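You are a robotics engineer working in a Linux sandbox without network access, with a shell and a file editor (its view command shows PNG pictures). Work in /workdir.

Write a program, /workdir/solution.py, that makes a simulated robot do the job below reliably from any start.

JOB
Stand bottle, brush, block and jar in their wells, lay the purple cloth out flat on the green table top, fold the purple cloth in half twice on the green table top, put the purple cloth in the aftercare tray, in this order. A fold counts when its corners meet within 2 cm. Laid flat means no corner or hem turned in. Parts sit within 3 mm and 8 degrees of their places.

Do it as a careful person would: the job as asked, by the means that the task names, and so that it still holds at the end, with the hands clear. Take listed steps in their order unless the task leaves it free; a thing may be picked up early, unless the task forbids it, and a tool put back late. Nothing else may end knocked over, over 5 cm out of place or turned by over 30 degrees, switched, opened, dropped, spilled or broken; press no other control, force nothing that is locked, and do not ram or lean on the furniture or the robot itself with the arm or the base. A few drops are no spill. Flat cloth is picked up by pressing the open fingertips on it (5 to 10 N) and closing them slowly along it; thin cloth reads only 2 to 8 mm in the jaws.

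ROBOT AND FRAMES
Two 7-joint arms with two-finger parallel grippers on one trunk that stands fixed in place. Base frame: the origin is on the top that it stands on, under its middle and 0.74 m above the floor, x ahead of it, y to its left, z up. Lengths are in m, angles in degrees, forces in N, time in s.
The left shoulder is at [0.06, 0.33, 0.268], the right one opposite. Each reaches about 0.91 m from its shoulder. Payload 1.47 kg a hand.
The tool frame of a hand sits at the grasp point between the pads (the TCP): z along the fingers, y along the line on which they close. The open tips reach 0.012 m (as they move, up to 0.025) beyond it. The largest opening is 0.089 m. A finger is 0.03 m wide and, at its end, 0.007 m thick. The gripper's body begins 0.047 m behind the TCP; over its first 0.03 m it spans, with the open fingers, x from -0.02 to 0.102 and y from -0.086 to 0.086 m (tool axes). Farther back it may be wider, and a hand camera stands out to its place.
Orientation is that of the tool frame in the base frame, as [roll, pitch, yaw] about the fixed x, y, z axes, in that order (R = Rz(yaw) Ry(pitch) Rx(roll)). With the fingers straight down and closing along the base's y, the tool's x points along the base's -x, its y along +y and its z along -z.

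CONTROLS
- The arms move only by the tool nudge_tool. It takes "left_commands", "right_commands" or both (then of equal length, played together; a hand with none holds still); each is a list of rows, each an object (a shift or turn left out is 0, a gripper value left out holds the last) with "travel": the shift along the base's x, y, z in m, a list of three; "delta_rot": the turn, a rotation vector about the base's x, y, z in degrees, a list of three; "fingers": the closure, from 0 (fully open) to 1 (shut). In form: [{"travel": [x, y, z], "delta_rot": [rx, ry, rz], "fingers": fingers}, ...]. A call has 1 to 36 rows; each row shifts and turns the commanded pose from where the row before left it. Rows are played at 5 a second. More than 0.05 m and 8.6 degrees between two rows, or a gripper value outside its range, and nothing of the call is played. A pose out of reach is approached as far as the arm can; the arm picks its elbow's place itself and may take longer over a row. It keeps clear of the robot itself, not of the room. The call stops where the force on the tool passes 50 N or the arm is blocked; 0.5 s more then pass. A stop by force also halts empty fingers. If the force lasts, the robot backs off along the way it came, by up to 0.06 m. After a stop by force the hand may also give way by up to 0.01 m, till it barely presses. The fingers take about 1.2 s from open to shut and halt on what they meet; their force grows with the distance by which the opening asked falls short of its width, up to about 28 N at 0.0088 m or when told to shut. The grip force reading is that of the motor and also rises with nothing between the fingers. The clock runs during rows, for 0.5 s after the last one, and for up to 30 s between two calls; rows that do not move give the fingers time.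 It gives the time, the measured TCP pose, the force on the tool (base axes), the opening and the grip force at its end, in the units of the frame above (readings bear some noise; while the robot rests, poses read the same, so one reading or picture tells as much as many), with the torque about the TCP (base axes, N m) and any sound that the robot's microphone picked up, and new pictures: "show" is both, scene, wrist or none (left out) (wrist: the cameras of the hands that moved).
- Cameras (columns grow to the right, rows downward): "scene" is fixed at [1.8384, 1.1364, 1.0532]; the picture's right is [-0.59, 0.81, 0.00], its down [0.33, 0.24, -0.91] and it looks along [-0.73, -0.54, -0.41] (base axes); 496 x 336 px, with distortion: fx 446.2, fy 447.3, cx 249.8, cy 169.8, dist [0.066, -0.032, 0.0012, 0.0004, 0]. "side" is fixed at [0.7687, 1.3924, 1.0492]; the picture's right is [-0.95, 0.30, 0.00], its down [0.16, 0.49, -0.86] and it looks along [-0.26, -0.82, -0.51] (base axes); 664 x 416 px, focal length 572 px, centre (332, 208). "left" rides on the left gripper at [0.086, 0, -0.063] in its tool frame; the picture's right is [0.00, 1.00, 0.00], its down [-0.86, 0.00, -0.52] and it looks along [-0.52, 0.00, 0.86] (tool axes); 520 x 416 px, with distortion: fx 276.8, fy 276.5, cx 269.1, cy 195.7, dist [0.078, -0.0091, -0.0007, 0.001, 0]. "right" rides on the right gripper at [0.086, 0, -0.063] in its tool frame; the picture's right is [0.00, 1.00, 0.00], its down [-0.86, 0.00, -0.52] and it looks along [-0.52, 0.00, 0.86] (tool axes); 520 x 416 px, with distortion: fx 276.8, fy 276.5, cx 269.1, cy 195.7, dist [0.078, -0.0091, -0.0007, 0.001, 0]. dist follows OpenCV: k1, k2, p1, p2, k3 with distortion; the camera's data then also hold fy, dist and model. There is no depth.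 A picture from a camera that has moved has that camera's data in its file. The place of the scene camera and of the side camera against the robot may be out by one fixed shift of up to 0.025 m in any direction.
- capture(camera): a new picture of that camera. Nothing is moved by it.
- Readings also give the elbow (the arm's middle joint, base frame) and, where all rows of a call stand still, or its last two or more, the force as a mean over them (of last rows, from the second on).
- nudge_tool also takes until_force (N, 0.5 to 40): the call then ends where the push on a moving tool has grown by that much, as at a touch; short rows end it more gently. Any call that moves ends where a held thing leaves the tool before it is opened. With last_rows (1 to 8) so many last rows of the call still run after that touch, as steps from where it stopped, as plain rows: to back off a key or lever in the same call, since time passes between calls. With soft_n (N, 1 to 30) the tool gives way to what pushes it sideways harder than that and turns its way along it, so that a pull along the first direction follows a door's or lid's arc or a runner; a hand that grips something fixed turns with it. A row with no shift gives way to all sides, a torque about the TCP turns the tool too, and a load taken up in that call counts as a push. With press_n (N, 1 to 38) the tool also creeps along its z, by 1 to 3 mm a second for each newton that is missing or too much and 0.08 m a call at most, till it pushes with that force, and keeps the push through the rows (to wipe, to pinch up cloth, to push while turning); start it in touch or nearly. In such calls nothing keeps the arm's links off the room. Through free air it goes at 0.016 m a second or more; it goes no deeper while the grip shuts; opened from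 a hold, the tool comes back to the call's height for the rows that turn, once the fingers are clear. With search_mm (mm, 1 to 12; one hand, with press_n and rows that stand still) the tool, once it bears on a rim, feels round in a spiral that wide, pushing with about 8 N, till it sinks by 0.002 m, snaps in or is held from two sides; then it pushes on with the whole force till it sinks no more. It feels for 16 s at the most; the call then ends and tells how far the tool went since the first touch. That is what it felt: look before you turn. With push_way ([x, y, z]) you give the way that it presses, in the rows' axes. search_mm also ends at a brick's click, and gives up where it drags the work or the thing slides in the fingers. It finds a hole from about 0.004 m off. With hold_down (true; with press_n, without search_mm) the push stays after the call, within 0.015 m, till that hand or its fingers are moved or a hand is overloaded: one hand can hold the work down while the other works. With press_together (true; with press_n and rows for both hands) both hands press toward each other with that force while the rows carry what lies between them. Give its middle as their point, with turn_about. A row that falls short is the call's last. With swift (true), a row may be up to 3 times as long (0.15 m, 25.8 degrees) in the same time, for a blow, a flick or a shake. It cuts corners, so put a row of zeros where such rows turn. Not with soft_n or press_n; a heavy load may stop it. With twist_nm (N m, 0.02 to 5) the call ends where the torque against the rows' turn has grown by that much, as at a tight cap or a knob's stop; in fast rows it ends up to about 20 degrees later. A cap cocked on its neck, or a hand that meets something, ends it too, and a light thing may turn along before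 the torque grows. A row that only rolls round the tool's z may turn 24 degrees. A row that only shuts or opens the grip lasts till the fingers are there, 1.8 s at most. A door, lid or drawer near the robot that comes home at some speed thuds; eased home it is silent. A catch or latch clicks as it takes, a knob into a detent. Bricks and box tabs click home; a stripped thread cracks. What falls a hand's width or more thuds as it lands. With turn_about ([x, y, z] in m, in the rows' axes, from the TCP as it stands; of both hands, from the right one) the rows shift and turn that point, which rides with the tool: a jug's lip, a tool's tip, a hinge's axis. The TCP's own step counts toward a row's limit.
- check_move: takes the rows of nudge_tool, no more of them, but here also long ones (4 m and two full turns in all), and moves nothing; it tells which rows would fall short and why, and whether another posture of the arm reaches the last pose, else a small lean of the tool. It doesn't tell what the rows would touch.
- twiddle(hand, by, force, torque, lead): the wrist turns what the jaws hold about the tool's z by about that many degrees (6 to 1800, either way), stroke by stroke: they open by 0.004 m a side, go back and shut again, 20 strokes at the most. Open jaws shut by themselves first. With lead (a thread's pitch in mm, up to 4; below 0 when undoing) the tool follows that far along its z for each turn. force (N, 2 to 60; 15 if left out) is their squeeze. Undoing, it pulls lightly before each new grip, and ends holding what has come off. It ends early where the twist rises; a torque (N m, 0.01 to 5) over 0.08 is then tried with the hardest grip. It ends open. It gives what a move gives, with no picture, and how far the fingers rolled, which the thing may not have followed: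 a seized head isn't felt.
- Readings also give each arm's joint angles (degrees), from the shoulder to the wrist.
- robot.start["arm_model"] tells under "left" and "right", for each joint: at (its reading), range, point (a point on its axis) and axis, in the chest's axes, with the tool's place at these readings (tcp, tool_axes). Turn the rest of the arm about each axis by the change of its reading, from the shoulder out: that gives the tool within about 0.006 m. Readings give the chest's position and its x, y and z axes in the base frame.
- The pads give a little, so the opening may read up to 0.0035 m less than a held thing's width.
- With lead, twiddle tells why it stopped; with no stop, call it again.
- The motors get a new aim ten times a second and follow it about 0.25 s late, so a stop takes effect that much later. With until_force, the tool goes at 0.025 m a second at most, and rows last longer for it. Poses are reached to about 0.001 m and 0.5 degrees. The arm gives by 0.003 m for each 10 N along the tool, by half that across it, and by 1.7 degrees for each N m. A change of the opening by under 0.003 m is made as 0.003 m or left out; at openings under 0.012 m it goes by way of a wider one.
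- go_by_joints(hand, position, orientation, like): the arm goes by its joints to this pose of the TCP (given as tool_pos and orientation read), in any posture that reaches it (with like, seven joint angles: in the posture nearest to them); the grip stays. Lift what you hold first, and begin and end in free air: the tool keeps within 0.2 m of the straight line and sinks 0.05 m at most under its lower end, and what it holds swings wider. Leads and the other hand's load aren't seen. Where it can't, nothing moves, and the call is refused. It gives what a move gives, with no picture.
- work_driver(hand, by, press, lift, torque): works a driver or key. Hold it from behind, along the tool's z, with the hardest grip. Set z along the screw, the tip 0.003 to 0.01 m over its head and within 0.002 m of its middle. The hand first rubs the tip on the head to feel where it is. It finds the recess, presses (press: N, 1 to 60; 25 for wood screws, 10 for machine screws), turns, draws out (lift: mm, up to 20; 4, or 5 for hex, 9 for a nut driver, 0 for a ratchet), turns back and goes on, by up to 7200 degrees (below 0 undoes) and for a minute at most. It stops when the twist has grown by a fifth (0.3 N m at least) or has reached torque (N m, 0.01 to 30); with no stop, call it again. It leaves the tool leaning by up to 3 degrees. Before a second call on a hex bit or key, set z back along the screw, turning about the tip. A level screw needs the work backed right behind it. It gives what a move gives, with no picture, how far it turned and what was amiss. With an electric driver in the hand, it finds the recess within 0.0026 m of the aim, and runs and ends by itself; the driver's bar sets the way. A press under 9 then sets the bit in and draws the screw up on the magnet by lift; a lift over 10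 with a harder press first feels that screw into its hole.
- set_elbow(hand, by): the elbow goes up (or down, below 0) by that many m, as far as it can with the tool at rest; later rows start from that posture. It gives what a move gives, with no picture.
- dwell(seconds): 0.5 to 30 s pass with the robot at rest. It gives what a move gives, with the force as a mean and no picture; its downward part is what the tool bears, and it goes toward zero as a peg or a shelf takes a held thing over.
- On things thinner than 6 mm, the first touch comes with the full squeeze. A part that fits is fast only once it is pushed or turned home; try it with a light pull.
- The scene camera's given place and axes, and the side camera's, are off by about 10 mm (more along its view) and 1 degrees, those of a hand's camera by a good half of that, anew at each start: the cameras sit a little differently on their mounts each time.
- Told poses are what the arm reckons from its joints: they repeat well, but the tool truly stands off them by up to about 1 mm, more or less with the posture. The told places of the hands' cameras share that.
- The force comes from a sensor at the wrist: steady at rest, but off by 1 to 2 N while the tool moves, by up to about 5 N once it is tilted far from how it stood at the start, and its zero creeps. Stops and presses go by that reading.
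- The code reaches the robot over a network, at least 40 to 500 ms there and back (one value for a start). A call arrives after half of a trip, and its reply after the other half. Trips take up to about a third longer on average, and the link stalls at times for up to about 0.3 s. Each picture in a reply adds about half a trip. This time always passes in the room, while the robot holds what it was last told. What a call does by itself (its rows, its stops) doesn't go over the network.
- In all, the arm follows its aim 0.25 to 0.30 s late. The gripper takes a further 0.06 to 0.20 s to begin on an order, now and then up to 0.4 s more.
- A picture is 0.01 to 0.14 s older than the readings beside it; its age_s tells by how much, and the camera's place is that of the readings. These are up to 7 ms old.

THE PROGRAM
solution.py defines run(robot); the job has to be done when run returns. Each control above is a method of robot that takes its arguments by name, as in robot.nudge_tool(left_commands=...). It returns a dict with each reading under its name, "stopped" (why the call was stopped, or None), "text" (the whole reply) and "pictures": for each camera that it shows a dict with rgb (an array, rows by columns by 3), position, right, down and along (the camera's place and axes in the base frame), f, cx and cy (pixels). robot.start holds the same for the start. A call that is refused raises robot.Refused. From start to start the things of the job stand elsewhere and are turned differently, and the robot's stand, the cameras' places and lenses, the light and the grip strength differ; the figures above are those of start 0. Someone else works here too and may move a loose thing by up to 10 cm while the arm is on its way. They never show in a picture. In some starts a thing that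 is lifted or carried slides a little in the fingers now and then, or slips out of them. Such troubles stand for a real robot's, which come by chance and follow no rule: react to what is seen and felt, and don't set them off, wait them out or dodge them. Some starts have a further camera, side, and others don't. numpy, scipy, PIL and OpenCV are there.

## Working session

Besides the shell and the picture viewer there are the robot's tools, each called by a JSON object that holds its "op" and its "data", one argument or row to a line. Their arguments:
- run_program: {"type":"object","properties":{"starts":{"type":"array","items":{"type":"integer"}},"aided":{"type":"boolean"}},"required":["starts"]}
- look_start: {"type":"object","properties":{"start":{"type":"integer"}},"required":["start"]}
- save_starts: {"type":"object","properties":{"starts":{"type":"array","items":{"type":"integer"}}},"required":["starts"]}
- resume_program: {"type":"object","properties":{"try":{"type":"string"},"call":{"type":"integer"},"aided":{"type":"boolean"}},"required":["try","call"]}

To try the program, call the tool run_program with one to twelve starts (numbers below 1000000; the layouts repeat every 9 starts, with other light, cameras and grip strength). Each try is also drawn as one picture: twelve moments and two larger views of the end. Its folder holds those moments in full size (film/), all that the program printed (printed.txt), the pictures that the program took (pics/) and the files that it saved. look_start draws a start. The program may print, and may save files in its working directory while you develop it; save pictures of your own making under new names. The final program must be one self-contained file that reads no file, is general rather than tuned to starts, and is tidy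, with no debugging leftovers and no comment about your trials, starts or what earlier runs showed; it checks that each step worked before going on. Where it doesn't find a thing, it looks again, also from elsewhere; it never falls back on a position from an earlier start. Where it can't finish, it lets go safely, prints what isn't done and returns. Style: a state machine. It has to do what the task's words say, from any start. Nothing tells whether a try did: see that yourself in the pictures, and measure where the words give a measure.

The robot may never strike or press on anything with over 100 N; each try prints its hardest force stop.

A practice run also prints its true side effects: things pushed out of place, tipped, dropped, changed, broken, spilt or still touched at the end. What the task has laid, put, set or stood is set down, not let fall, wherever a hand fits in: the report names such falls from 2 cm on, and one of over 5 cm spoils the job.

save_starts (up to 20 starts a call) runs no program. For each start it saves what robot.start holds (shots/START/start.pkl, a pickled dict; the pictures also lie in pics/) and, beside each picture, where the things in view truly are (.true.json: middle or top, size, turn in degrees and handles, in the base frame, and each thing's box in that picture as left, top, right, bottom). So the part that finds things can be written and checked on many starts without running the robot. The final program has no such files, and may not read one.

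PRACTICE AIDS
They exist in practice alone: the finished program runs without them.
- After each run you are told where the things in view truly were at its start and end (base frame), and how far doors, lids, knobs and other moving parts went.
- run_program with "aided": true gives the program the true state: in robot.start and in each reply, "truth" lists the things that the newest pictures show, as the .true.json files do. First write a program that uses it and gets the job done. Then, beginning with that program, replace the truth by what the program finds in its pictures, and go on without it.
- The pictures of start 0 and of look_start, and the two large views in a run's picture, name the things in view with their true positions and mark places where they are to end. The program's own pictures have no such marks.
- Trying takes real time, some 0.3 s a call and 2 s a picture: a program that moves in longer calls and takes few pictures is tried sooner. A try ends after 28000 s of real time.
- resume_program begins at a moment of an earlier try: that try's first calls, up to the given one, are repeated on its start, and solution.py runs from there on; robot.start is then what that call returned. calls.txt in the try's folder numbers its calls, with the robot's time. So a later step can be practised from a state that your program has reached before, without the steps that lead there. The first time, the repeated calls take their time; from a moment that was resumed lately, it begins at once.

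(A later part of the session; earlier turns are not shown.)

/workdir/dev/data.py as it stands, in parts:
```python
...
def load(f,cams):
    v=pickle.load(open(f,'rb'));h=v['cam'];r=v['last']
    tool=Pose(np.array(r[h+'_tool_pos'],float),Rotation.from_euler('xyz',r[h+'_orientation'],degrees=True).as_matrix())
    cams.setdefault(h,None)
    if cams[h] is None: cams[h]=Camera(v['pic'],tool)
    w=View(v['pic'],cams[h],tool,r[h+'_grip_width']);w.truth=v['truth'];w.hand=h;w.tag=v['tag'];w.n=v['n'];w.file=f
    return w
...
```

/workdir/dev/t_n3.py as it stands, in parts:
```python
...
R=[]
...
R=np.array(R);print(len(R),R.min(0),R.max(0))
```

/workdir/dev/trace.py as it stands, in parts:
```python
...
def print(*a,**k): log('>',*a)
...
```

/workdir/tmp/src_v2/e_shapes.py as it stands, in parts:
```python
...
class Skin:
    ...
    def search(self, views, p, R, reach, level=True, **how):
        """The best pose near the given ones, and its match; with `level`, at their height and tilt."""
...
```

{"op": "run_program", "data": {
  "starts": [1012,1013,1014,1015,1016,1017,1018,1019,1020,1021,1022,1023]
}}

```text
start 1012: the program ran to its end; ended at 550 s after 226 calls; force stops 0; side effects: none; picture: runs/134_start1012/film.png
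truly, at the start (base frame, m): aftercare tray middle [0.339, -0.39, 0.014], turned 84.0 degrees; chain wash bottle middle [0.207, -0.148, 0.04], turned 53.0 degrees; chain brush middle [0.245, -0.201, 0.038], turned 113.0 degrees; buffing block middle [0.321, -0.172, 0.03], turned 81.0 degrees; polish jar middle [0.432, -0.148, 0.021], turned 116.0 degrees; purple cloth middle [0.341, 0.232, 0.013], its own corners [[0.452, 0.19, 0.009], [0.468, 0.327, 0.003], [0.196, 0.3, 0.001], [0.204, 0.144, 0.007]], 61% lying open; green table top top [0.185, -0.072, 0.0], turned -90.0 degrees; aftercare tray top [0.371, -0.393, 0.004], turned -96.0 degrees; wooden tray middle [0.271, 0.138, 0.009], turned 94.0 degrees
truly, at the end (base frame, m): aftercare tray middle [0.334, -0.393, 0.014], turned 84.0 degrees; chain wash bottle middle [0.236, -0.451, 0.044], turned 50.0 degrees; chain brush middle [0.241, -0.409, 0.042], turned 71.0 degrees; buffing block middle [0.244, -0.371, 0.034], turned 85.0 degrees; polish jar middle [0.249, -0.322, 0.025], turned 116.0 degrees; purple cloth middle [0.369, -0.401, 0.008], its own corners [[0.299, -0.332, 0.007], [0.309, -0.327, 0.009], [0.306, -0.336, 0.01], [0.308, -0.335, 0.005]], 27% lying open; green table top top [0.185, -0.072, 0.0], turned -90.0 degrees; aftercare tray top [0.366, -0.396, 0.004], turned -96.0 degrees; wooden tray middle [0.271, 0.138, 0.009], turned 94.0 degrees; battery pack middle [0.27, 0.468, 0.025], turned 90.0 degrees; red lead middle [0.385, 0.538, 0.003]; yellow lead middle [0.465, 0.538, 0.003]; lens stand middle [0.269, 0.57, 0.055], turned 90.0 degrees
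The job is done.

start 1013: the program ran to its end; ended at 555 s after 228 calls; force stops 0; side effects: none; picture: runs/134_start1013/film.png
truly, at the start (base frame, m): aftercare tray middle [0.379, -0.384, 0.014], turned 90.0 degrees; chain wash bottle middle [0.257, -0.12, 0.04], turned 106.0 degrees; chain brush middle [0.313, -0.132, 0.038], turned 110.0 degrees; buffing block middle [0.405, -0.221, 0.03], turned 89.0 degrees; polish jar middle [0.464, -0.135, 0.021], turned 109.0 degrees; purple cloth middle [0.341, 0.23, 0.014], its own corners [[0.463, 0.172, 0.006], [0.462, 0.318, 0.006], [0.196, 0.299, 0.008], [0.204, 0.143, 0.007]], 60% lying open; green table top top [0.185, -0.073, 0.0], turned -90.0 degrees; aftercare tray top [0.411, -0.384, 0.004], turned -90.0 degrees; wooden tray middle [0.338, 0.216, 0.009], turned 93.0 degrees
truly, at the end (base frame, m): aftercare tray middle [0.379, -0.384, 0.014], turned 90.0 degrees; chain wash bottle middle [0.287, -0.451, 0.044], turned 106.0 degrees; chain brush middle [0.287, -0.409, 0.042], turned 110.0 degrees; buffing block middle [0.287, -0.371, 0.034], turned 90.0 degrees; polish jar middle [0.288, -0.323, 0.025], turned 110.0 degrees; purple cloth middle [0.416, -0.384, 0.008], its own corners [[0.348, -0.32, 0.007], [0.35, -0.314, 0.009], [0.347, -0.323, 0.01], [0.353, -0.321, 0.005]], 26% lying open; green table top top [0.185, -0.073, 0.0], turned -90.0 degrees; aftercare tray top [0.411, -0.384, 0.004], turned -90.0 degrees; wooden tray middle [0.339, 0.216, 0.009], turned 93.0 degrees; battery pack middle [0.27, 0.468, 0.025], turned 90.0 degrees; red lead middle [0.385, 0.538, 0.003]; yellow lead middle [0.465, 0.538, 0.003]; lens stand middle [0.269, 0.57, 0.055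], turned 90.0 degrees
The job is done.

start 1014: the program ran to its end; ended at 534 s after 225 calls; force stops 0; side effects: none; picture: runs/134_start1014/film.png
truly, at the start (base frame, m): aftercare tray middle [0.378, -0.396, 0.014], turned 88.0 degrees; chain wash bottle middle [0.306, -0.148, 0.04], turned 52.0 degrees; chain brush middle [0.245, -0.127, 0.038], turned 65.0 degrees; buffing block middle [0.349, -0.235, 0.03], turned 117.0 degrees; polish jar middle [0.416, -0.135, 0.021], turned 98.0 degrees; purple cloth middle [0.341, 0.235, 0.011], its own corners [[0.455, 0.157, 0.001], [0.467, 0.328, 0.003], [0.196, 0.299, 0.001], [0.208, 0.145, 0.006]], 61% lying open; green table top top [0.185, -0.072, 0.0], turned -90.0 degrees; aftercare tray top [0.41, -0.398, 0.004], turned -92.0 degrees; wooden tray middle [0.277, 0.115, 0.009], turned 70.0 degrees
truly, at the end (base frame, m): aftercare tray middle [0.378, -0.398, 0.014], turned 88.0 degrees; chain wash bottle middle [0.283, -0.462, 0.044], turned 52.0 degrees; chain brush middle [0.285, -0.42, 0.042], turned 44.0 degrees; buffing block middle [0.286, -0.382, 0.034], turned 88.0 degrees; polish jar middle [0.289, -0.334, 0.025], turned 100.0 degrees; purple cloth middle [0.414, -0.408, 0.008], its own corners [[0.349, -0.338, 0.008], [0.351, -0.334, 0.009], [0.348, -0.345, 0.01], [0.358, -0.34, 0.005]], 27% lying open; green table top top [0.185, -0.072, 0.0], turned -90.0 degrees; aftercare tray top [0.41, -0.399, 0.004], turned -92.0 degrees; wooden tray middle [0.282, 0.152, 0.009], turned 79.0 degrees; battery pack middle [0.27, 0.468, 0.025], turned 90.0 degrees; red lead middle [0.385, 0.538, 0.003]; yellow lead middle [0.465, 0.538, 0.003]; lens stand middle [0.269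, 0.57, 0.055], turned 90.0 degrees
The job is done.

start 1015: the program ran to its end; ended at 502 s after 226 calls; force stops 0; side effects: none; picture: runs/134_start1015/film.png
truly, at the start (base frame, m): aftercare tray middle [0.372, -0.402, 0.014], turned 93.0 degrees; chain wash bottle middle [0.273, -0.257, 0.04], turned 66.0 degrees; chain brush middle [0.23, -0.166, 0.038], turned 57.0 degrees; buffing block middle [0.356, -0.131, 0.03], turned 54.0 degrees; polish jar middle [0.493, -0.118, 0.021], turned 116.0 degrees; purple cloth middle [0.341, 0.233, 0.011], its own corners [[0.443, 0.186, 0.003], [0.467, 0.328, 0.003], [0.196, 0.299, 0.001], [0.204, 0.145, 0.007]], 61% lying open; green table top top [0.185, -0.072, 0.0], turned -90.0 degrees; aftercare tray top [0.404, -0.4, 0.004], turned -87.0 degrees; wooden tray middle [0.262, 0.129, 0.009], turned 84.0 degrees
truly, at the end (base frame, m): aftercare tray middle [0.372, -0.402, 0.014], turned 93.0 degrees; chain wash bottle middle [0.284, -0.475, 0.044], turned 67.0 degrees; chain brush middle [0.281, -0.433, 0.042], turned 12.0 degrees; buffing block middle [0.279, -0.395, 0.034], turned 93.0 degrees; polish jar middle [0.277, -0.346, 0.025], turned 116.0 degrees; purple cloth middle [0.407, -0.409, 0.008], its own corners [[0.331, -0.354, 0.007], [0.338, -0.344, 0.009], [0.336, -0.353, 0.01], [0.336, -0.352, 0.005]], 27% lying open; green table top top [0.185, -0.072, 0.0], turned -90.0 degrees; aftercare tray top [0.404, -0.401, 0.004], turned -87.0 degrees; wooden tray middle [0.262, 0.129, 0.009], turned 84.0 degrees; battery pack middle [0.27, 0.468, 0.025], turned 90.0 degrees; red lead middle [0.385, 0.538, 0.003]; yellow lead middle [0.465, 0.538, 0.003]; lens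 stand middle [0.269, 0.57, 0.055], turned 90.0 degrees
The job is done.

start 1016: the program ran to its end; ended at 519 s after 224 calls; force stops 0; side effects: none; picture: runs/134_start1016/film.png
truly, at the start (base frame, m): aftercare tray middle [0.301, -0.399, 0.014], turned 85.0 degrees; chain wash bottle middle [0.176, -0.23, 0.04], turned 62.0 degrees; chain brush middle [0.257, -0.221, 0.038], turned 96.0 degrees; buffing block middle [0.328, -0.251, 0.03], turned 90.0 degrees; polish jar middle [0.472, -0.19, 0.021], turned 129.0 degrees; purple cloth middle [0.341, 0.238, 0.01], its own corners [[0.447, 0.18, 0.001], [0.468, 0.328, 0.003], [0.196, 0.3, 0.001], [0.207, 0.143, 0.007]], 61% lying open; green table top top [0.185, -0.073, 0.0], turned -90.0 degrees; aftercare tray top [0.333, -0.401, 0.004], turned -95.0 degrees; wooden tray middle [0.272, 0.119, 0.009], turned 103.0 degrees
truly, at the end (base frame, m): aftercare tray middle [0.297, -0.409, 0.014], turned 83.0 degrees; chain wash bottle middle [0.197, -0.464, 0.044], turned 59.0 degrees; chain brush middle [0.202, -0.422, 0.042], turned 48.0 degrees; buffing block middle [0.207, -0.384, 0.034], turned 83.0 degrees; polish jar middle [0.213, -0.337, 0.025], turned 127.0 degrees; purple cloth middle [0.336, -0.416, 0.008], its own corners [[0.276, -0.346, 0.007], [0.277, -0.337, 0.008], [0.273, -0.347, 0.01], [0.282, -0.347, 0.005]], 27% lying open; green table top top [0.185, -0.073, 0.0], turned -90.0 degrees; aftercare tray top [0.329, -0.413, 0.004], turned -97.0 degrees; wooden tray middle [0.272, 0.139, 0.009], turned 98.0 degrees; battery pack middle [0.27, 0.468, 0.025], turned 90.0 degrees; red lead middle [0.385, 0.538, 0.003]; yellow lead middle [0.465, 0.538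, 0.003]; lens stand middle [0.269, 0.57, 0.055], turned 90.0 degrees
The job is done.

start 1017: the program ran to its end; ended at 544 s after 214 calls; force stops 0; side effects: none; picture: runs/134_start1017/film.png
truly, at the start (base frame, m): aftercare tray middle [0.339, -0.394, 0.014], turned 86.0 degrees; chain wash bottle middle [0.187, -0.213, 0.04], turned 103.0 degrees; chain brush middle [0.267, -0.153, 0.038], turned 98.0 degrees; buffing block middle [0.357, -0.254, 0.03], turned 100.0 degrees; polish jar middle [0.466, -0.194, 0.021], turned 91.0 degrees; purple cloth middle [0.341, 0.231, 0.013], its own corners [[0.457, 0.168, 0.001], [0.467, 0.327, 0.003], [0.196, 0.3, 0.001], [0.206, 0.143, 0.007]], 62% lying open; green table top top [0.185, -0.073, 0.0], turned -90.0 degrees; aftercare tray top [0.371, -0.396, 0.004], turned -94.0 degrees; wooden tray middle [0.228, 0.145, 0.009], turned 85.0 degrees
truly, at the end (base frame, m): aftercare tray middle [0.338, -0.396, 0.014], turned 85.0 degrees; chain wash bottle middle [0.24, -0.455, 0.044], turned 101.0 degrees; chain brush middle [0.244, -0.412, 0.042], turned 76.0 degrees; buffing block middle [0.248, -0.375, 0.034], turned 84.0 degrees; polish jar middle [0.251, -0.327, 0.025], turned 91.0 degrees; purple cloth middle [0.373, -0.402, 0.008], its own corners [[0.31, -0.331, 0.007], [0.314, -0.327, 0.008], [0.31, -0.336, 0.01], [0.313, -0.333, 0.005]], 27% lying open; green table top top [0.185, -0.073, 0.0], turned -90.0 degrees; aftercare tray top [0.37, -0.399, 0.004], turned -95.0 degrees; wooden tray middle [0.228, 0.145, 0.009], turned 85.0 degrees; battery pack middle [0.27, 0.468, 0.025], turned 90.0 degrees; red lead middle [0.385, 0.538, 0.003]; yellow lead middle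 [0.465, 0.538, 0.003]; lens stand middle [0.269, 0.57, 0.055], turned 90.0 degrees
The job is done.

start 1018: the program ran to its end; ended at 524 s after 222 calls; force stops 0; side effects: none; picture: runs/134_start1018/film.png
truly, at the start (base frame, m): aftercare tray middle [0.288, -0.376, 0.014], turned 89.0 degrees; chain wash bottle middle [0.164, -0.109, 0.04], turned 126.0 degrees; chain brush middle [0.238, -0.128, 0.038], turned 94.0 degrees; buffing block middle [0.415, -0.167, 0.03], turned 61.0 degrees; polish jar middle [0.486, -0.286, 0.021], turned 66.0 degrees; purple cloth middle [0.341, 0.232, 0.012], its own corners [[0.458, 0.135, 0.026], [0.464, 0.327, 0.003], [0.195, 0.302, 0.001], [0.205, 0.142, 0.007]], 63% lying open; green table top top [0.185, -0.072, 0.0], turned -90.0 degrees; aftercare tray top [0.32, -0.376, 0.004], turned -91.0 degrees; wooden tray middle [0.299, 0.153, 0.009], turned 81.0 degrees
truly, at the end (base frame, m): aftercare tray middle [0.287, -0.375, 0.014], turned 89.0 degrees; chain wash bottle middle [0.195, -0.441, 0.044], turned 126.0 degrees; chain brush middle [0.196, -0.399, 0.042], turned 74.0 degrees; buffing block middle [0.195, -0.361, 0.034], turned 89.0 degrees; polish jar middle [0.196, -0.312, 0.025], turned 66.0 degrees; purple cloth middle [0.323, -0.379, 0.008], its own corners [[0.251, -0.314, 0.008], [0.26, -0.31, 0.009], [0.257, -0.319, 0.01], [0.256, -0.316, 0.005]], 28% lying open; green table top top [0.185, -0.072, 0.0], turned -90.0 degrees; aftercare tray top [0.319, -0.375, 0.004], turned -91.0 degrees; wooden tray middle [0.299, 0.153, 0.009], turned 81.0 degrees; battery pack middle [0.27, 0.468, 0.025], turned 90.0 degrees; red lead middle [0.385, 0.538, 0.003];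 yellow lead middle [0.465, 0.538, 0.003]; lens stand middle [0.269, 0.57, 0.055], turned 90.0 degrees
The job is done.

start 1019: the program ran to its end; ended at 506 s after 234 calls; force stops 0; side effects: none; picture: runs/134_start1019/film.png
truly, at the start (base frame, m): aftercare tray middle [0.357, -0.382, 0.014], turned 88.0 degrees; chain wash bottle middle [0.359, -0.16, 0.04], turned 76.0 degrees; chain brush middle [0.26, -0.176, 0.038], turned 77.0 degrees; buffing block middle [0.353, -0.112, 0.03], turned 113.0 degrees; polish jar middle [0.442, -0.112, 0.021], turned 86.0 degrees; purple cloth middle [0.341, 0.232, 0.013], its own corners [[0.453, 0.169, 0.001], [0.467, 0.329, 0.003], [0.196, 0.301, 0.001], [0.205, 0.143, 0.007]], 61% lying open; green table top top [0.185, -0.072, 0.0], turned -90.0 degrees; aftercare tray top [0.389, -0.383, 0.004], turned -92.0 degrees; wooden tray middle [0.245, 0.145, 0.009], turned 82.0 degrees
truly, at the end (base frame, m): aftercare tray middle [0.357, -0.382, 0.014], turned 88.0 degrees; chain wash bottle middle [0.263, -0.447, 0.044], turned 76.0 degrees; chain brush middle [0.264, -0.404, 0.042], turned 77.0 degrees; buffing block middle [0.265, -0.368, 0.034], turned 89.0 degrees; polish jar middle [0.267, -0.318, 0.025], turned 86.0 degrees; purple cloth middle [0.392, -0.392, 0.008], its own corners [[0.32, -0.331, 0.005], [0.326, -0.316, 0.005], [0.325, -0.321, 0.007], [0.326, -0.341, 0.005]], 28% lying open; green table top top [0.185, -0.072, 0.0], turned -90.0 degrees; aftercare tray top [0.389, -0.383, 0.004], turned -92.0 degrees; wooden tray middle [0.245, 0.145, 0.009], turned 82.0 degrees; battery pack middle [0.27, 0.468, 0.025], turned 90.0 degrees; red lead middle [0.385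, 0.538, 0.003]; yellow lead middle [0.465, 0.538, 0.003]; lens stand middle [0.269, 0.57, 0.055], turned 90.0 degrees
DRAW_CLOTH: the fingers have not caught the cloth
The job is done.

start 1020: the program ran to its end; ended at 457 s after 219 calls; force stops 0; side effects: none; picture: runs/134_start1020/film.png
truly, at the start (base frame, m): aftercare tray middle [0.369, -0.384, 0.014], turned 89.0 degrees; chain wash bottle middle [0.346, -0.155, 0.04], turned 124.0 degrees; chain brush middle [0.2, -0.131, 0.038], turned 78.0 degrees; buffing block middle [0.333, -0.235, 0.03], turned 71.0 degrees; polish jar middle [0.481, -0.157, 0.021], turned 67.0 degrees; purple cloth middle [0.341, 0.231, 0.015], its own corners [[0.459, 0.183, 0.006], [0.465, 0.319, 0.023], [0.198, 0.301, 0.006], [0.205, 0.143, 0.007]], 60% lying open; green table top top [0.185, -0.072, 0.0], turned -90.0 degrees; aftercare tray top [0.401, -0.384, 0.004], turned -91.0 degrees; wooden tray middle [0.303, 0.222, 0.009], turned 91.0 degrees
truly, at the end (base frame, m): aftercare tray middle [0.369, -0.384, 0.014], turned 89.0 degrees; chain wash bottle middle [0.275, -0.45, 0.044], turned 124.0 degrees; chain brush middle [0.276, -0.408, 0.042], turned 34.0 degrees; buffing block middle [0.277, -0.37, 0.034], turned 89.0 degrees; polish jar middle [0.278, -0.321, 0.025], turned 67.0 degrees; purple cloth middle [0.405, -0.388, 0.008], its own corners [[0.333, -0.323, 0.007], [0.338, -0.32, 0.009], [0.336, -0.329, 0.01], [0.338, -0.326, 0.005]], 27% lying open; green table top top [0.185, -0.072, 0.0], turned -90.0 degrees; aftercare tray top [0.401, -0.385, 0.004], turned -91.0 degrees; wooden tray middle [0.303, 0.222, 0.009], turned 91.0 degrees; battery pack middle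 [0.27, 0.468, 0.025], turned 90.0 degrees; red lead middle [0.385, 0.538, 0.003]; yellow lead middle [0.465, 0.538, 0.003]; lens stand middle [0.269, 0.57, 0.055], turned 90.0 degrees
The job is done.

start 1021: the program ran to its end; ended at 478 s after 222 calls; force stops 0; side effects: none; picture: runs/134_start1021/film.png
truly, at the start (base frame, m): aftercare tray middle [0.339, -0.39, 0.014], turned 84.0 degrees; chain wash bottle middle [0.207, -0.148, 0.04], turned 53.0 degrees; chain brush middle [0.245, -0.201, 0.038], turned 113.0 degrees; buffing block middle [0.321, -0.172, 0.03], turned 81.0 degrees; polish jar middle [0.432, -0.148, 0.021], turned 116.0 degrees; purple cloth middle [0.341, 0.232, 0.013], its own corners [[0.452, 0.19, 0.009], [0.468, 0.327, 0.003], [0.196, 0.3, 0.001], [0.204, 0.144, 0.007]], 61% lying open; green table top top [0.185, -0.072, 0.0], turned -90.0 degrees; aftercare tray top [0.371, -0.393, 0.004], turned -96.0 degrees; wooden tray middle [0.271, 0.138, 0.009], turned 94.0 degrees
truly, at the end (base frame, m): aftercare tray middle [0.339, -0.39, 0.014], turned 84.0 degrees; chain wash bottle middle [0.24, -0.447, 0.044], turned 53.0 degrees; chain brush middle [0.245, -0.406, 0.042], turned 68.0 degrees; buffing block middle [0.249, -0.368, 0.034], turned 84.0 degrees; polish jar middle [0.253, -0.319, 0.025], turned 116.0 degrees; purple cloth middle [0.375, -0.395, 0.008], its own corners [[0.311, -0.322, 0.007], [0.316, -0.318, 0.009], [0.313, -0.327, 0.01], [0.317, -0.327, 0.005]], 27% lying open; green table top top [0.185, -0.072, 0.0], turned -90.0 degrees; aftercare tray top [0.371, -0.393, 0.004], turned -96.0 degrees; wooden tray middle [0.271, 0.138, 0.009], turned 94.0 degrees; battery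 pack middle [0.27, 0.468, 0.025], turned 90.0 degrees; red lead middle [0.385, 0.538, 0.003]; yellow lead middle [0.465, 0.538, 0.003]; lens stand middle [0.269, 0.57, 0.055], turned 90.0 degrees
The job is done.

start 1022: the program ran to its end; ended at 488 s after 219 calls; force stops 0; side effects: none; picture: runs/134_start1022/film.png
truly, at the start (base frame, m): aftercare tray middle [0.379, -0.384, 0.014], turned 90.0 degrees; chain wash bottle middle [0.257, -0.12, 0.04], turned 106.0 degrees; chain brush middle [0.313, -0.132, 0.038], turned 110.0 degrees; buffing block middle [0.405, -0.221, 0.03], turned 89.0 degrees; polish jar middle [0.464, -0.135, 0.021], turned 109.0 degrees; purple cloth middle [0.341, 0.23, 0.014], its own corners [[0.463, 0.172, 0.006], [0.462, 0.318, 0.006], [0.196, 0.299, 0.008], [0.204, 0.143, 0.007]], 60% lying open; green table top top [0.185, -0.072, 0.0], turned -90.0 degrees; aftercare tray top [0.411, -0.384, 0.004], turned -90.0 degrees; wooden tray middle [0.338, 0.216, 0.009], turned 93.0 degrees
truly, at the end (base frame, m): aftercare tray middle [0.379, -0.384, 0.014], turned 90.0 degrees; chain wash bottle middle [0.287, -0.452, 0.044], turned 107.0 degrees; chain brush middle [0.287, -0.41, 0.042], turned 110.0 degrees; buffing block middle [0.287, -0.372, 0.034], turned 90.0 degrees; polish jar middle [0.287, -0.323, 0.025], turned 109.0 degrees; purple cloth middle [0.414, -0.393, 0.008], its own corners [[0.345, -0.327, 0.007], [0.348, -0.324, 0.009], [0.345, -0.334, 0.01], [0.349, -0.329, 0.005]], 28% lying open; green table top top [0.185, -0.072, 0.0], turned -90.0 degrees; aftercare tray top [0.411, -0.384, 0.004], turned -90.0 degrees; wooden tray middle [0.338, 0.216, 0.009], turned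 93.0 degrees; battery pack middle [0.27, 0.468, 0.025], turned 90.0 degrees; red lead middle [0.385, 0.538, 0.003]; yellow lead middle [0.465, 0.538, 0.003]; lens stand middle [0.269, 0.57, 0.055], turned 90.0 degrees
The job is done.

start 1023: the program ran to its end; ended at 554 s after 232 calls; force stops 0; side effects: none; picture: runs/134_start1023/film.png
truly, at the start (base frame, m): aftercare tray middle [0.378, -0.396, 0.014], turned 88.0 degrees; chain wash bottle middle [0.306, -0.148, 0.04], turned 52.0 degrees; chain brush middle [0.245, -0.127, 0.038], turned 65.0 degrees; buffing block middle [0.349, -0.235, 0.03], turned 117.0 degrees; polish jar middle [0.416, -0.135, 0.021], turned 98.0 degrees; purple cloth middle [0.341, 0.235, 0.011], its own corners [[0.455, 0.157, 0.001], [0.467, 0.328, 0.003], [0.196, 0.299, 0.001], [0.208, 0.145, 0.006]], 61% lying open; green table top top [0.185, -0.072, 0.0], turned -90.0 degrees; aftercare tray top [0.41, -0.398, 0.004], turned -92.0 degrees; wooden tray middle [0.277, 0.115, 0.009], turned 70.0 degrees
truly, at the end (base frame, m): aftercare tray middle [0.379, -0.397, 0.014], turned 88.0 degrees; chain wash bottle middle [0.284, -0.461, 0.044], turned 52.0 degrees; chain brush middle [0.285, -0.419, 0.042], turned 46.0 degrees; buffing block middle [0.287, -0.381, 0.034], turned 88.0 degrees; polish jar middle [0.289, -0.332, 0.025], turned 98.0 degrees; purple cloth middle [0.413, -0.403, 0.009], its own corners [[0.35, -0.334, 0.007], [0.347, -0.332, 0.009], [0.345, -0.341, 0.01], [0.355, -0.338, 0.005]], 27% lying open; green table top top [0.185, -0.072, 0.0], turned -90.0 degrees; aftercare tray top [0.41, -0.399, 0.004], turned -92.0 degrees; wooden tray middle [0.283, 0.151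, 0.009], turned 79.0 degrees; battery pack middle [0.27, 0.468, 0.025], turned 90.0 degrees; red lead middle [0.385, 0.538, 0.003]; yellow lead middle [0.465, 0.538, 0.003]; lens stand middle [0.269, 0.57, 0.055], turned 90.0 degrees
The job is done.
```

```bash
cd /workdir; python3 dev/top.py 134_start1019:14; python3 - <<'E'
import cv2,numpy as np
m=cv2.imread('/workdir/tmp/m.png');w=m.shape[1]//2
cv2.imwrite('/workdir/tmp/m.png',np.vstack([m[:,:w],m[:,w:]]))
E
```

```text
(no output)
```

View /workdir/tmp/m.png

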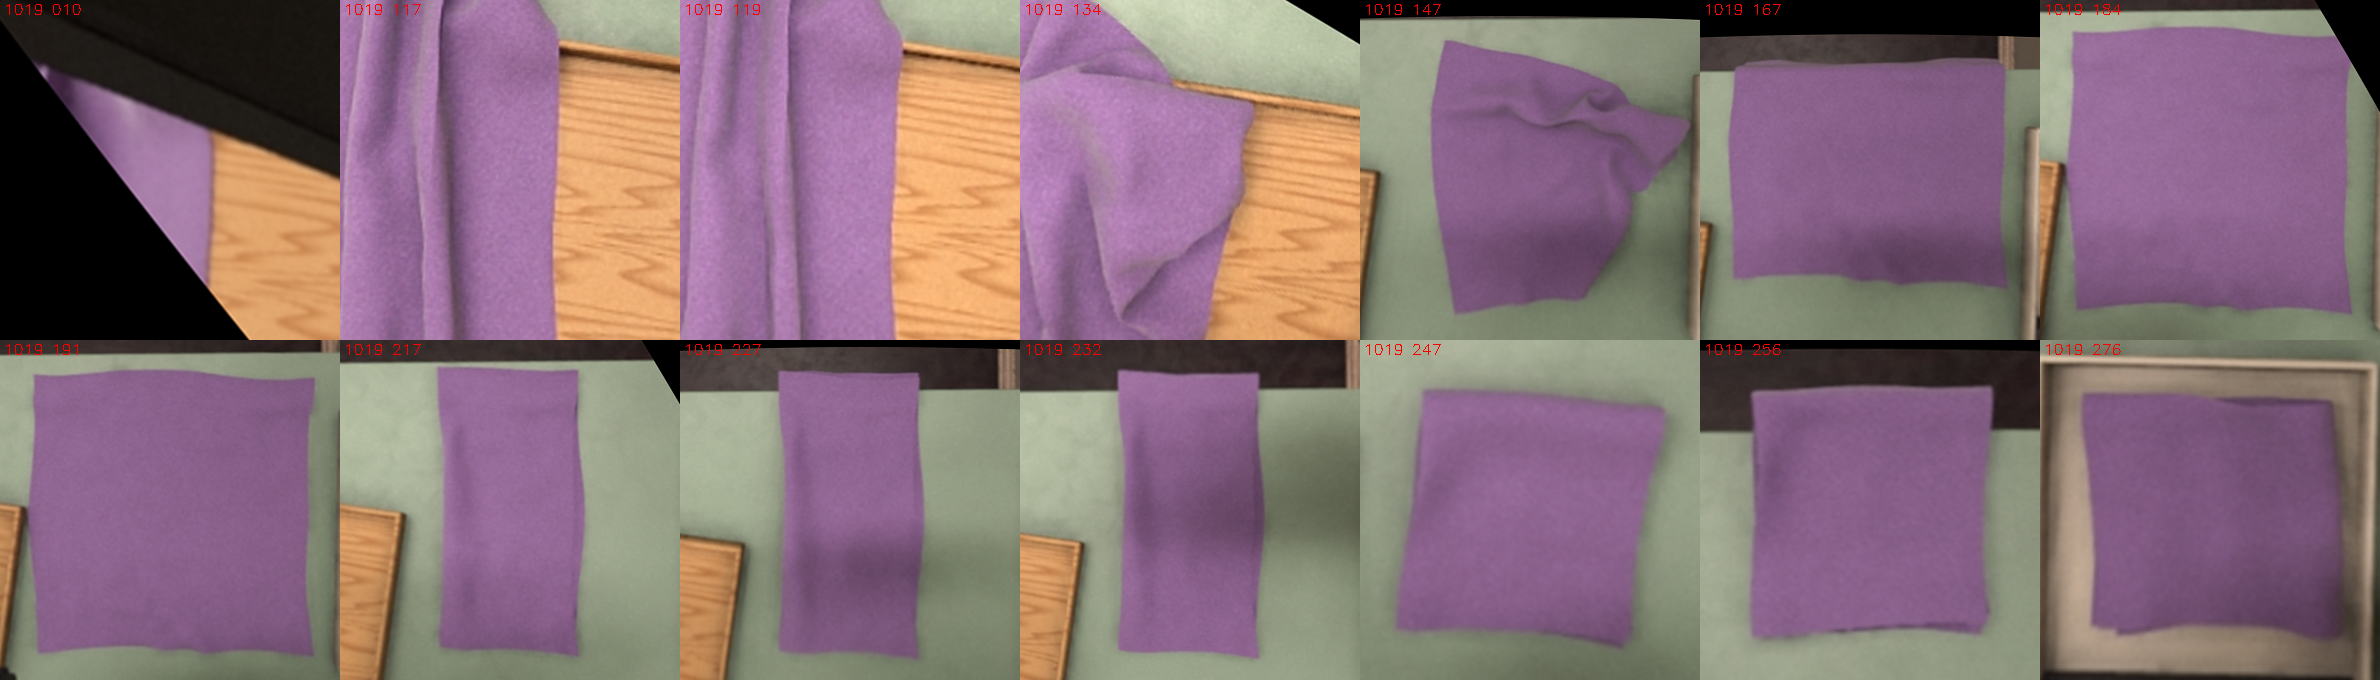

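```bash
cd /workdir && ls runs/134_start1019/pics | tail -32 | grep png; python3 - <<'E'
import cv2,numpy as np,json,glob
def grab(n,x0,y0,w,h,s,z=0.003):
    f=glob.glob('/workdir/runs/134_start1019/pics/%03d_*.png'%n)[0];c=json.load(open(f[:-3]+'json'))
    im=cv2.imread(f);R=np.array([c['right'],c['down'],c['along']]);p=np.array(c['position'])
    u,v=np.meshgrid(np.arange(w),np.arange(h));P=np.stack([x0-(v-h/2)*s,y0-(u-w/2)*s,0*u+z],-1)
    px=cv2.projectPoints(((P-p)@R.T).reshape(-1,3),np.zeros(3),np.zeros(3),np.array([[c['f'],0,c['cx']],[0,c['fy'],c['cy']],[0,0,1]]),np.array(c['dist'],float))[0].reshape(h,w,2).astype(np.float32)
    t=cv2.remap(im,px[...,0],px[...,1],cv2.INTER_CUBIC)
    t=np.clip((t.astype(float)-40)*1.6,0,255).astype(np.uint8)
    for x in np.arange(0.2,0.6,0.02):
        vv=int(h/2-(x-x0)/s)
        if 0<vv<h: cv2.line(t,(0,vv),(12,vv),(0,0,0),1);cv2.putText(t,'%d'%round(x*1e3),(14,vv+4),0,0.35,(0,0,0),1)
    cv2.putText(t,str(n),(60,14),0,0.5,(0,0,255),1);return t
a=np.hstack([grab(n,0.41,-0.075,420,720,0.00045) for n in (227,232,247,256)])
b=grab(276,0.395,-0.39,620,720,0.0003,0.008)
cv2.imwrite('/workdir/tmp/m.png',np.hstack([a,b]))
E
```

```text
117_left.png
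119_left.png
134_left.png
147_right.png
167_right.png
184_right.png
191_right.png
197_left.png
198_right.png
217_right.png
227_right.png
232_right.png
247_right.png
256_right.png
274_right.png
276_right.png
```

View /workdir/tmp/m.png

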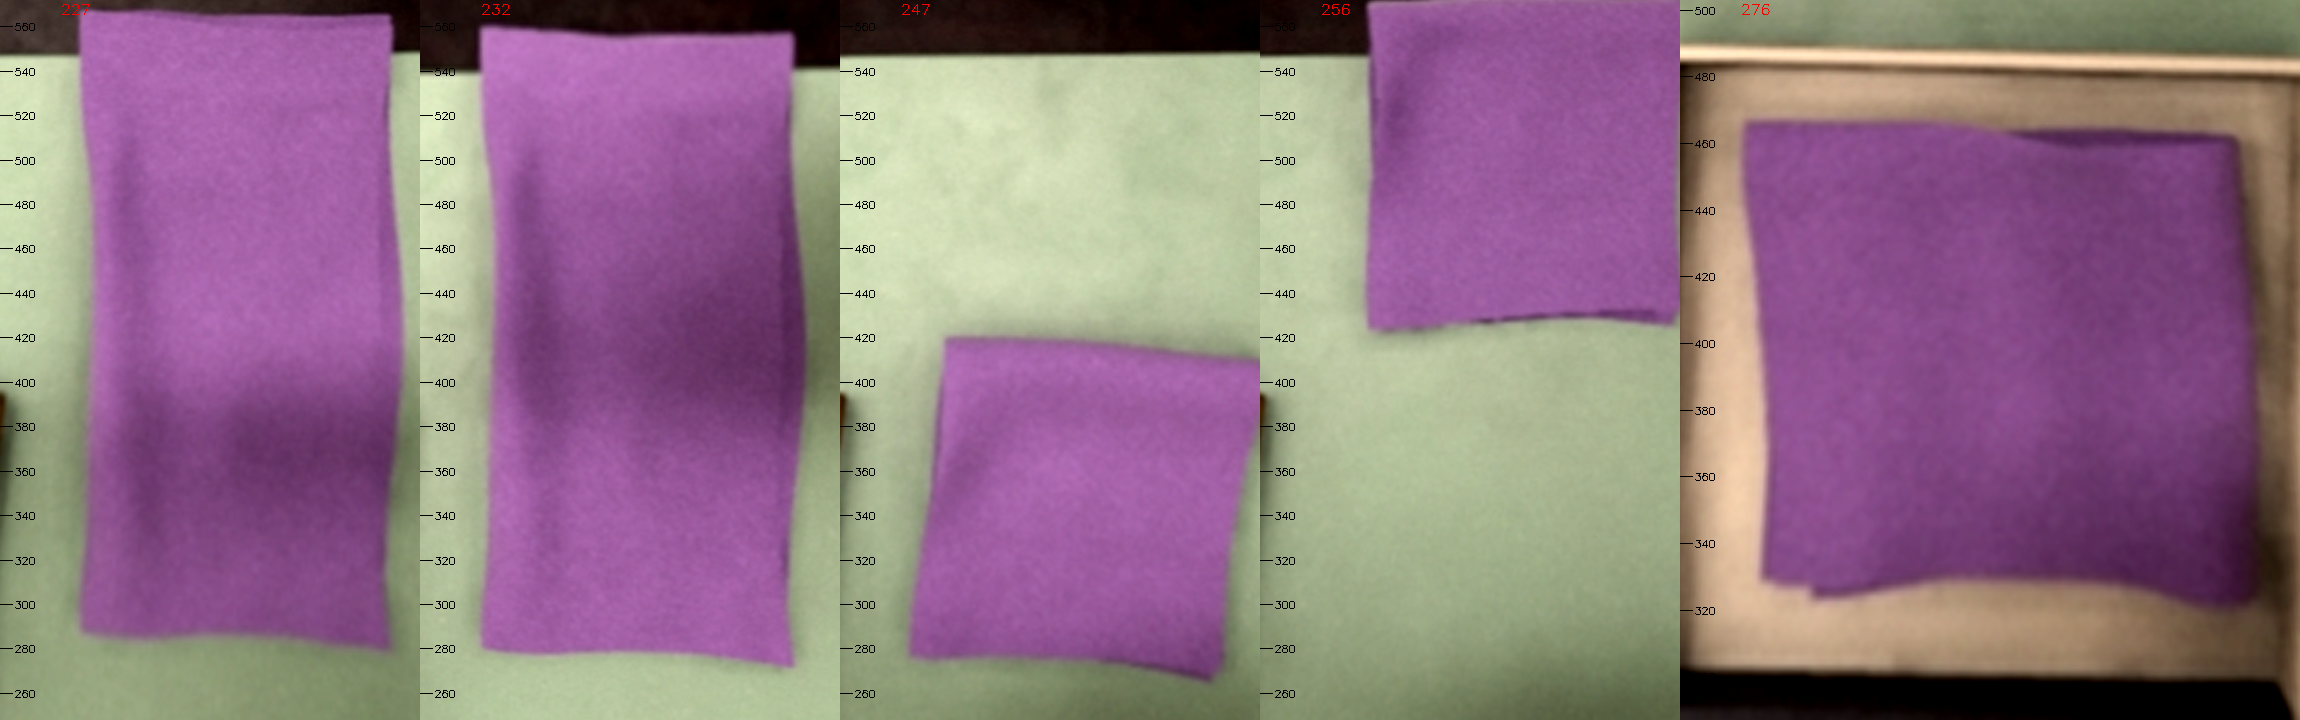

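```bash
cd /workdir && python3 - <<'E'
import cv2,numpy as np,json,glob
def grab(n,x0,y0,w,h,s,z=0.003):
    f=glob.glob('/workdir/runs/134_start1019/pics/%03d_*.png'%n)[0];c=json.load(open(f[:-3]+'json'))
    im=cv2.imread(f);R=np.array([c['right'],c['down'],c['along']]);p=np.array(c['position'])
    u,v=np.meshgrid(np.arange(w),np.arange(h));P=np.stack([x0-(v-h/2)*s,y0-(u-w/2)*s,0*u+z],-1)
    px=cv2.projectPoints(((P-p)@R.T).reshape(-1,3),np.zeros(3),np.zeros(3),np.array([[c['f'],0,c['cx']],[0,c['fy'],c['cy']],[0,0,1]]),np.array(c['dist'],float))[0].reshape(h,w,2).astype(np.float32)
    t=cv2.remap(im,px[...,0],px[...,1],cv2.INTER_CUBIC)
    t=np.clip((t.astype(float)-40)*1.6,0,255).astype(np.uint8)
    cv2.putText(t,str(n),(60,14),0,0.5,(0,0,255),1);return t
a=np.vstack([grab(167,0.34,-0.13,1040,200,0.0003),grab(191,0.25,-0.13,1040,200,0.0003)])
b=np.hstack([cv2.imread(glob.glob('/workdir/runs/134_start1019/pics/%03d_*.png'%n)[0]) for n in (197,198)])
cv2.imwrite('/workdir/tmp/m.png',np.vstack([a,b]))
E
python3 dev/f2.py 122 | cut -c1-120
```

```text
off  e_near e_edge | overhang upper lower | flat right,left length | dy ey | e_far len
 -9.0  -0.6   1.2 |  18  18 | 277 276 |   4.5   1.0 |  -0.1 280 131_start211 [0.0023, 0.0028]
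 -7.5  -1.1   1.2 |  16  18 | 276 277 |   1.0   3.2 |  -0.5 280 131_start204 [0.0022, 0.0022]
 -6.0  -0.8   1.2 |  16  18 | 274 276 |   0.0   2.0 |  -0.8 278 131_start209 [0.0029, 0.0029]
 -5.5   0.2   1.1 |  10  12 | 277 277 |   4.0   2.0 |  -1.0 280 122_start139 [0.0027, 0.0027]
 -5.5   2.3   1.7 |  14  16 | 277 277 |   2.5   1.9 |   0.9 280 131_start206 [0.0027, 0.0027]
 -5.5   3.5   1.4 |  14  16 | 277 276 |  -1.0   0.9 |   0.6 278 131_start207 [0.0028, 0.0028]
 -5.0   0.3   1.6 |  12  14 | 277 277 |   3.5   0.6 |  -0.9 280 122_start116 [0.0025, 0.0028]
 -5.0   0.5   0.7 |  16  18 | 276 276 |  -1.0   1.2 |   0.5 280 131_start205 [0.0029, 0.0029]
 -4.0   1.1   0.7 |  18  20 | 277 277 |   4.0   0.7 |  -0.4 279 131_start210 [0.0024, 0.0024]
 -3.0  -0.2   0.2 |  16  18 | 277 276 |  -2.5   0.3 |  -1.4 278 131_start203 [0.0029, 0.0029]
 -3.0  -1.9  -0.9 |  16  18 | 275 277 |  -4.0   0.1 |  -2.3 279 131_start208 [0.0027, 0.0027]
 -2.5   1.4   1.4 |  18  18 | 277 276 |   2.0   2.8 |   0.5 277 131_start202 [0.0023, 0.0027]
 -1.5   2.3   2.4 |  10  12 | 277 276 |   0.0   0.9 |   1.0 280 122_start112 [0.0029, 0.0029]
 -1.5   0.3   1.2 |  10  12 | 277 275 |  -4.0   1.8 |   0.6 281 122_start142 [0.0028, 0.0028]
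 -1.5   0.5   1.0 |  16  18 | 277 277 |  -6.5   1.2 |   0.0 279 131_start201 [0.0027, 0.0027]
 -1.0   0.8   0.0 |   8  12 | 277 277 |  -1.0   0.7 |  -1.3 280 122_start130 [0.003, 0.0022]
 -1.0   1.8   1.1 |  12  12 | 276 276 |  -1.5   0.2 |   1.4 278 122_start136 [0.0023, 0.0029]
  1.5   1.5   0.8 |  10  12 | 275 277 |  -1.0   2.9 |   0.3 278 122_start137 [0.0024, 0.0027]
  1.5   0.4   1.5 |  12  14 | 276 277 |  -4.0   1.2 |   0.8 279 122_start152 [0.0023, 0.0029]
  2.5  -0.9   0.3 |   8  10 | 276 274 |  -3.5   2.0 |  -0.9 278 122_start115 [0.0023, 0.0027]
  3.0   2.5   1.8 |  10  12 | 276 276 |  -4.0   0.6 |   0.5 276 122_start144 [0.0023, 0.0029]
  6.0   2.1   0.1 |  20  16 | 278 280 |  -2.5   2.0 |  -1.1 278 132_start200 [0.0029, 0.0029]
 11.0   3.1   3.0 |   8  12 | 277 276 |   3.5   1.9 |   2.2 280 122_start1002 [0.0021, 0.0027]
 44.5  -1.5  -2.0 |   6  10 | 274 273 |  56.5   2.8 |  -3.4 278 122_start1009 [0.0021, 0.0028]
[ -1.8   0.8   1.1  13.3  15.2 276.5 276.5  -0.5   1.4  -0.1 278.8] [4.5 1.4 0.8 3.5 2.9 0.9 1.1 3.1 0.9 1.  1.2]
[100.  44.  19. -38. -55.  13.  10. -31.   8.  32. -19.]
[1] [ 1.4 -3. ] 4.02
[2] [ 1. -3.] 4.4
[1, 2] [ 1.6 -0.6 -2.6] 4.0
[1, 2, 4] [ 1.4 -1.3 -0.8 10. ] 3.42
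[1, 2, 3, 4] [ 1.1 -0.9  0.7 -1.6 12.2] 3.3
```

View /workdir/tmp/m.png

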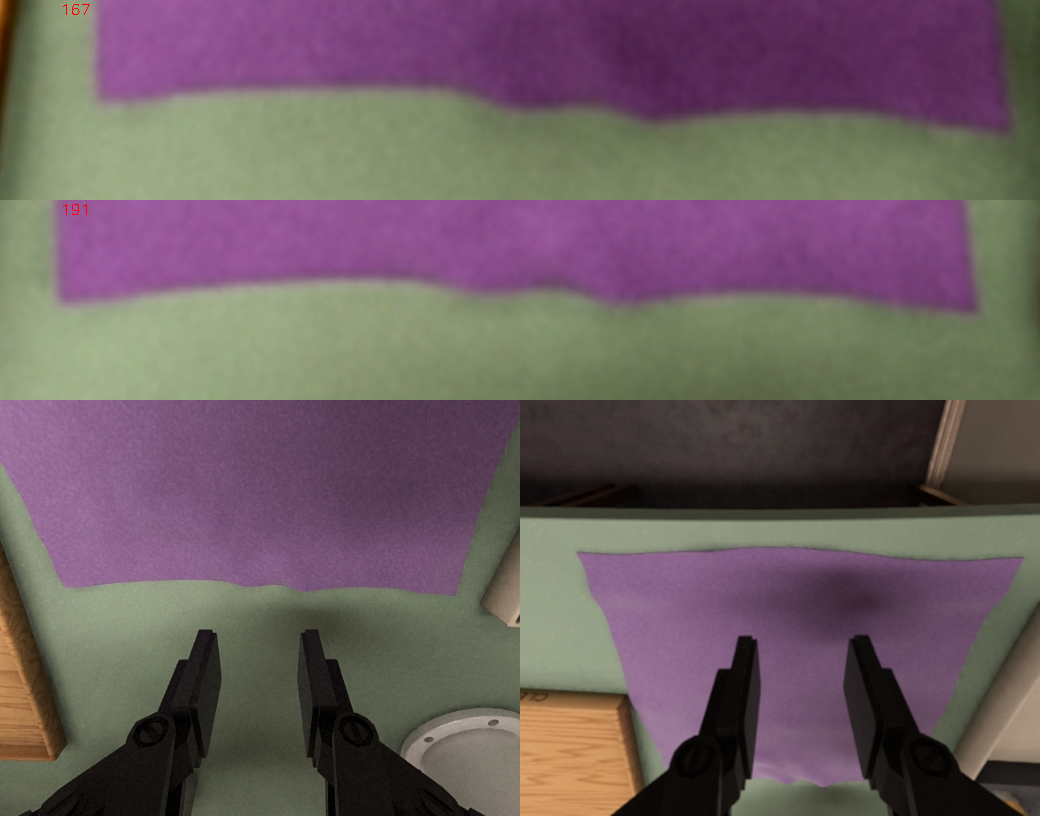

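```bash
cd /workdir && cat > dev/f3.py <<'E'
import sys,glob,re,numpy as np
np.set_printoptions(linewidth=200,precision=2,suppress=True)
R=[]
for r in sorted(glob.glob('/workdir/runs/*_start*')):
    n=int(r.split('/')[-1][:3])
    if n<int(sys.argv[1]): continue
    try: L=open(r+'/log.txt').read().split('\n')
    except: continue
    if 'FAULT' in ''.join(L): continue
    k=[i for i,l in enumerate(L) if l.startswith('STATE FOLD_TWICE')]
    if len(k)!=1: continue
    k=k[0];get=lambda l:np.array(eval(l[l.index('[['):l.index(']]')+2]),float)
    try:
        s=get([l for l in L[:k] if l.startswith('> TRUE cloth [[')][-1]);p=get([l for l in L[k:] if l.startswith('> TRUE cloth [[')][0])
        j=[i for i in range(k,len(L)) if L[i].startswith('> scooped')][0]
        seen=1e3*get([l for l in L[:j] if l.startswith('> cloth [[')][-1])
    except IndexError: continue
    P=lambda l:1e3*np.array(eval(re.search(r' r p(\[[^\]]*\])',l)[1]))
    if ' r p' not in L[j-1] or ' r p' not in L[j+1]: continue
    g,e=P(L[j-1]),P(L[j+1])
    o=np.argsort(s[:,0]);s,p=s[o],p[o]
    top=p[2:,0].mean();flap=s[2:,0].mean()-g[0]
    R.append((top-p[:2,0].mean(),top-(e[0]-flap),flap,p[:2,0].mean()-s[:2,0].mean(),e[0]-flap-s[:2,0].mean(),g[2],e[2],seen[1,0]-seen[0,0],seen[0,0]-s[:2,0].mean(),seen[1,0]-s[2:,0].mean(),s[2:,2].mean(),s[:,1].mean(),r.split('/')[-1]))
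print('off  phys flap basemove aim | gz ez len e_near e_far droop y')
for x in R: print('%5.1f %5.1f %5.1f %5.1f %5.1f | %4.1f %4.1f %5.1f %4.1f %4.1f %4.1f %4.0f %s'%x)
A=np.array([x[:-1] for x in R if abs(x[0])<20]);print(A.mean(0),'\n',A.std(0),'\n',np.corrcoef(A.T)[:2])
E
python3 dev/f3.py 129
```

```text
off  phys flap basemove aim | gz ez len e_near e_far droop y
 -2.5 -22.7   9.8  -3.5  16.7 | 31.7 43.7 278.7 -0.3  1.4 -0.5 -118 131_start201
 -3.0 -23.5   9.6  -2.0  18.5 | 30.8 43.6 277.9  0.8  1.2 -1.0 -134 131_start202
 -4.0 -20.1   9.9   0.0  16.1 | 30.8 43.9 278.2 -0.7  0.5  0.0 -128 131_start203
 -8.0 -20.1   8.0   5.0  17.1 | 30.5 43.3 279.0 -0.6  0.9  0.0 -148 131_start204
 -5.0 -19.8   9.5   1.5  16.3 | 30.5 43.2 279.7 -0.1  2.1 -1.0 -160 131_start205
 -7.5 -23.1   7.1   2.5  18.1 | 30.8 43.6 279.2  1.0  1.7 -0.5 -149 131_start206
 -6.0 -18.8   8.8   2.5  15.3 | 30.5 43.1 279.1 -0.1  1.0 -0.5 -150 131_start207
 -4.5 -21.0  10.7  -1.5  15.0 | 31.4 43.5 278.7 -1.1  0.1 -0.5 -140 131_start208
 -6.5 -21.8   8.5   2.5  17.8 | 30.2 42.9 277.1 -0.1  0.5 -0.5 -142 131_start209
 -3.5 -22.0  11.2  -2.0  16.5 | 30.5 42.9 278.7  0.6  1.3 -0.5 -126 131_start210
 -8.5 -22.5  11.2  -1.0  13.0 | 31.2 43.4 279.8 -2.0  0.8 -1.0 -136 131_start211
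  5.5 -19.6   8.3  -2.0  23.1 | 29.1 40.6 279.5  0.4  1.9 -4.5 -158 132_start200
  0.0 -26.3   8.0  -5.0  21.3 | 30.8 43.2 276.0  0.6  2.6 -1.0 -124 133_start1002
[  -4.12  -21.64    9.28   -0.23   17.29   30.68   43.15  278.58   -0.12    1.23   -0.88 -139.48] 
 [ 3.61  1.96  1.24  2.74  2.53  0.6   0.79  1.03  0.81  0.68  1.09 12.7 ] 
 [[ 1.   -0.08 -0.11 -0.65  0.78 -0.48 -0.69 -0.2   0.41  0.49 -0.78  0.05]
 [-0.08  1.    0.09  0.58 -0.26 -0.39 -0.3   0.64 -0.3  -0.39 -0.14 -0.61]]
```

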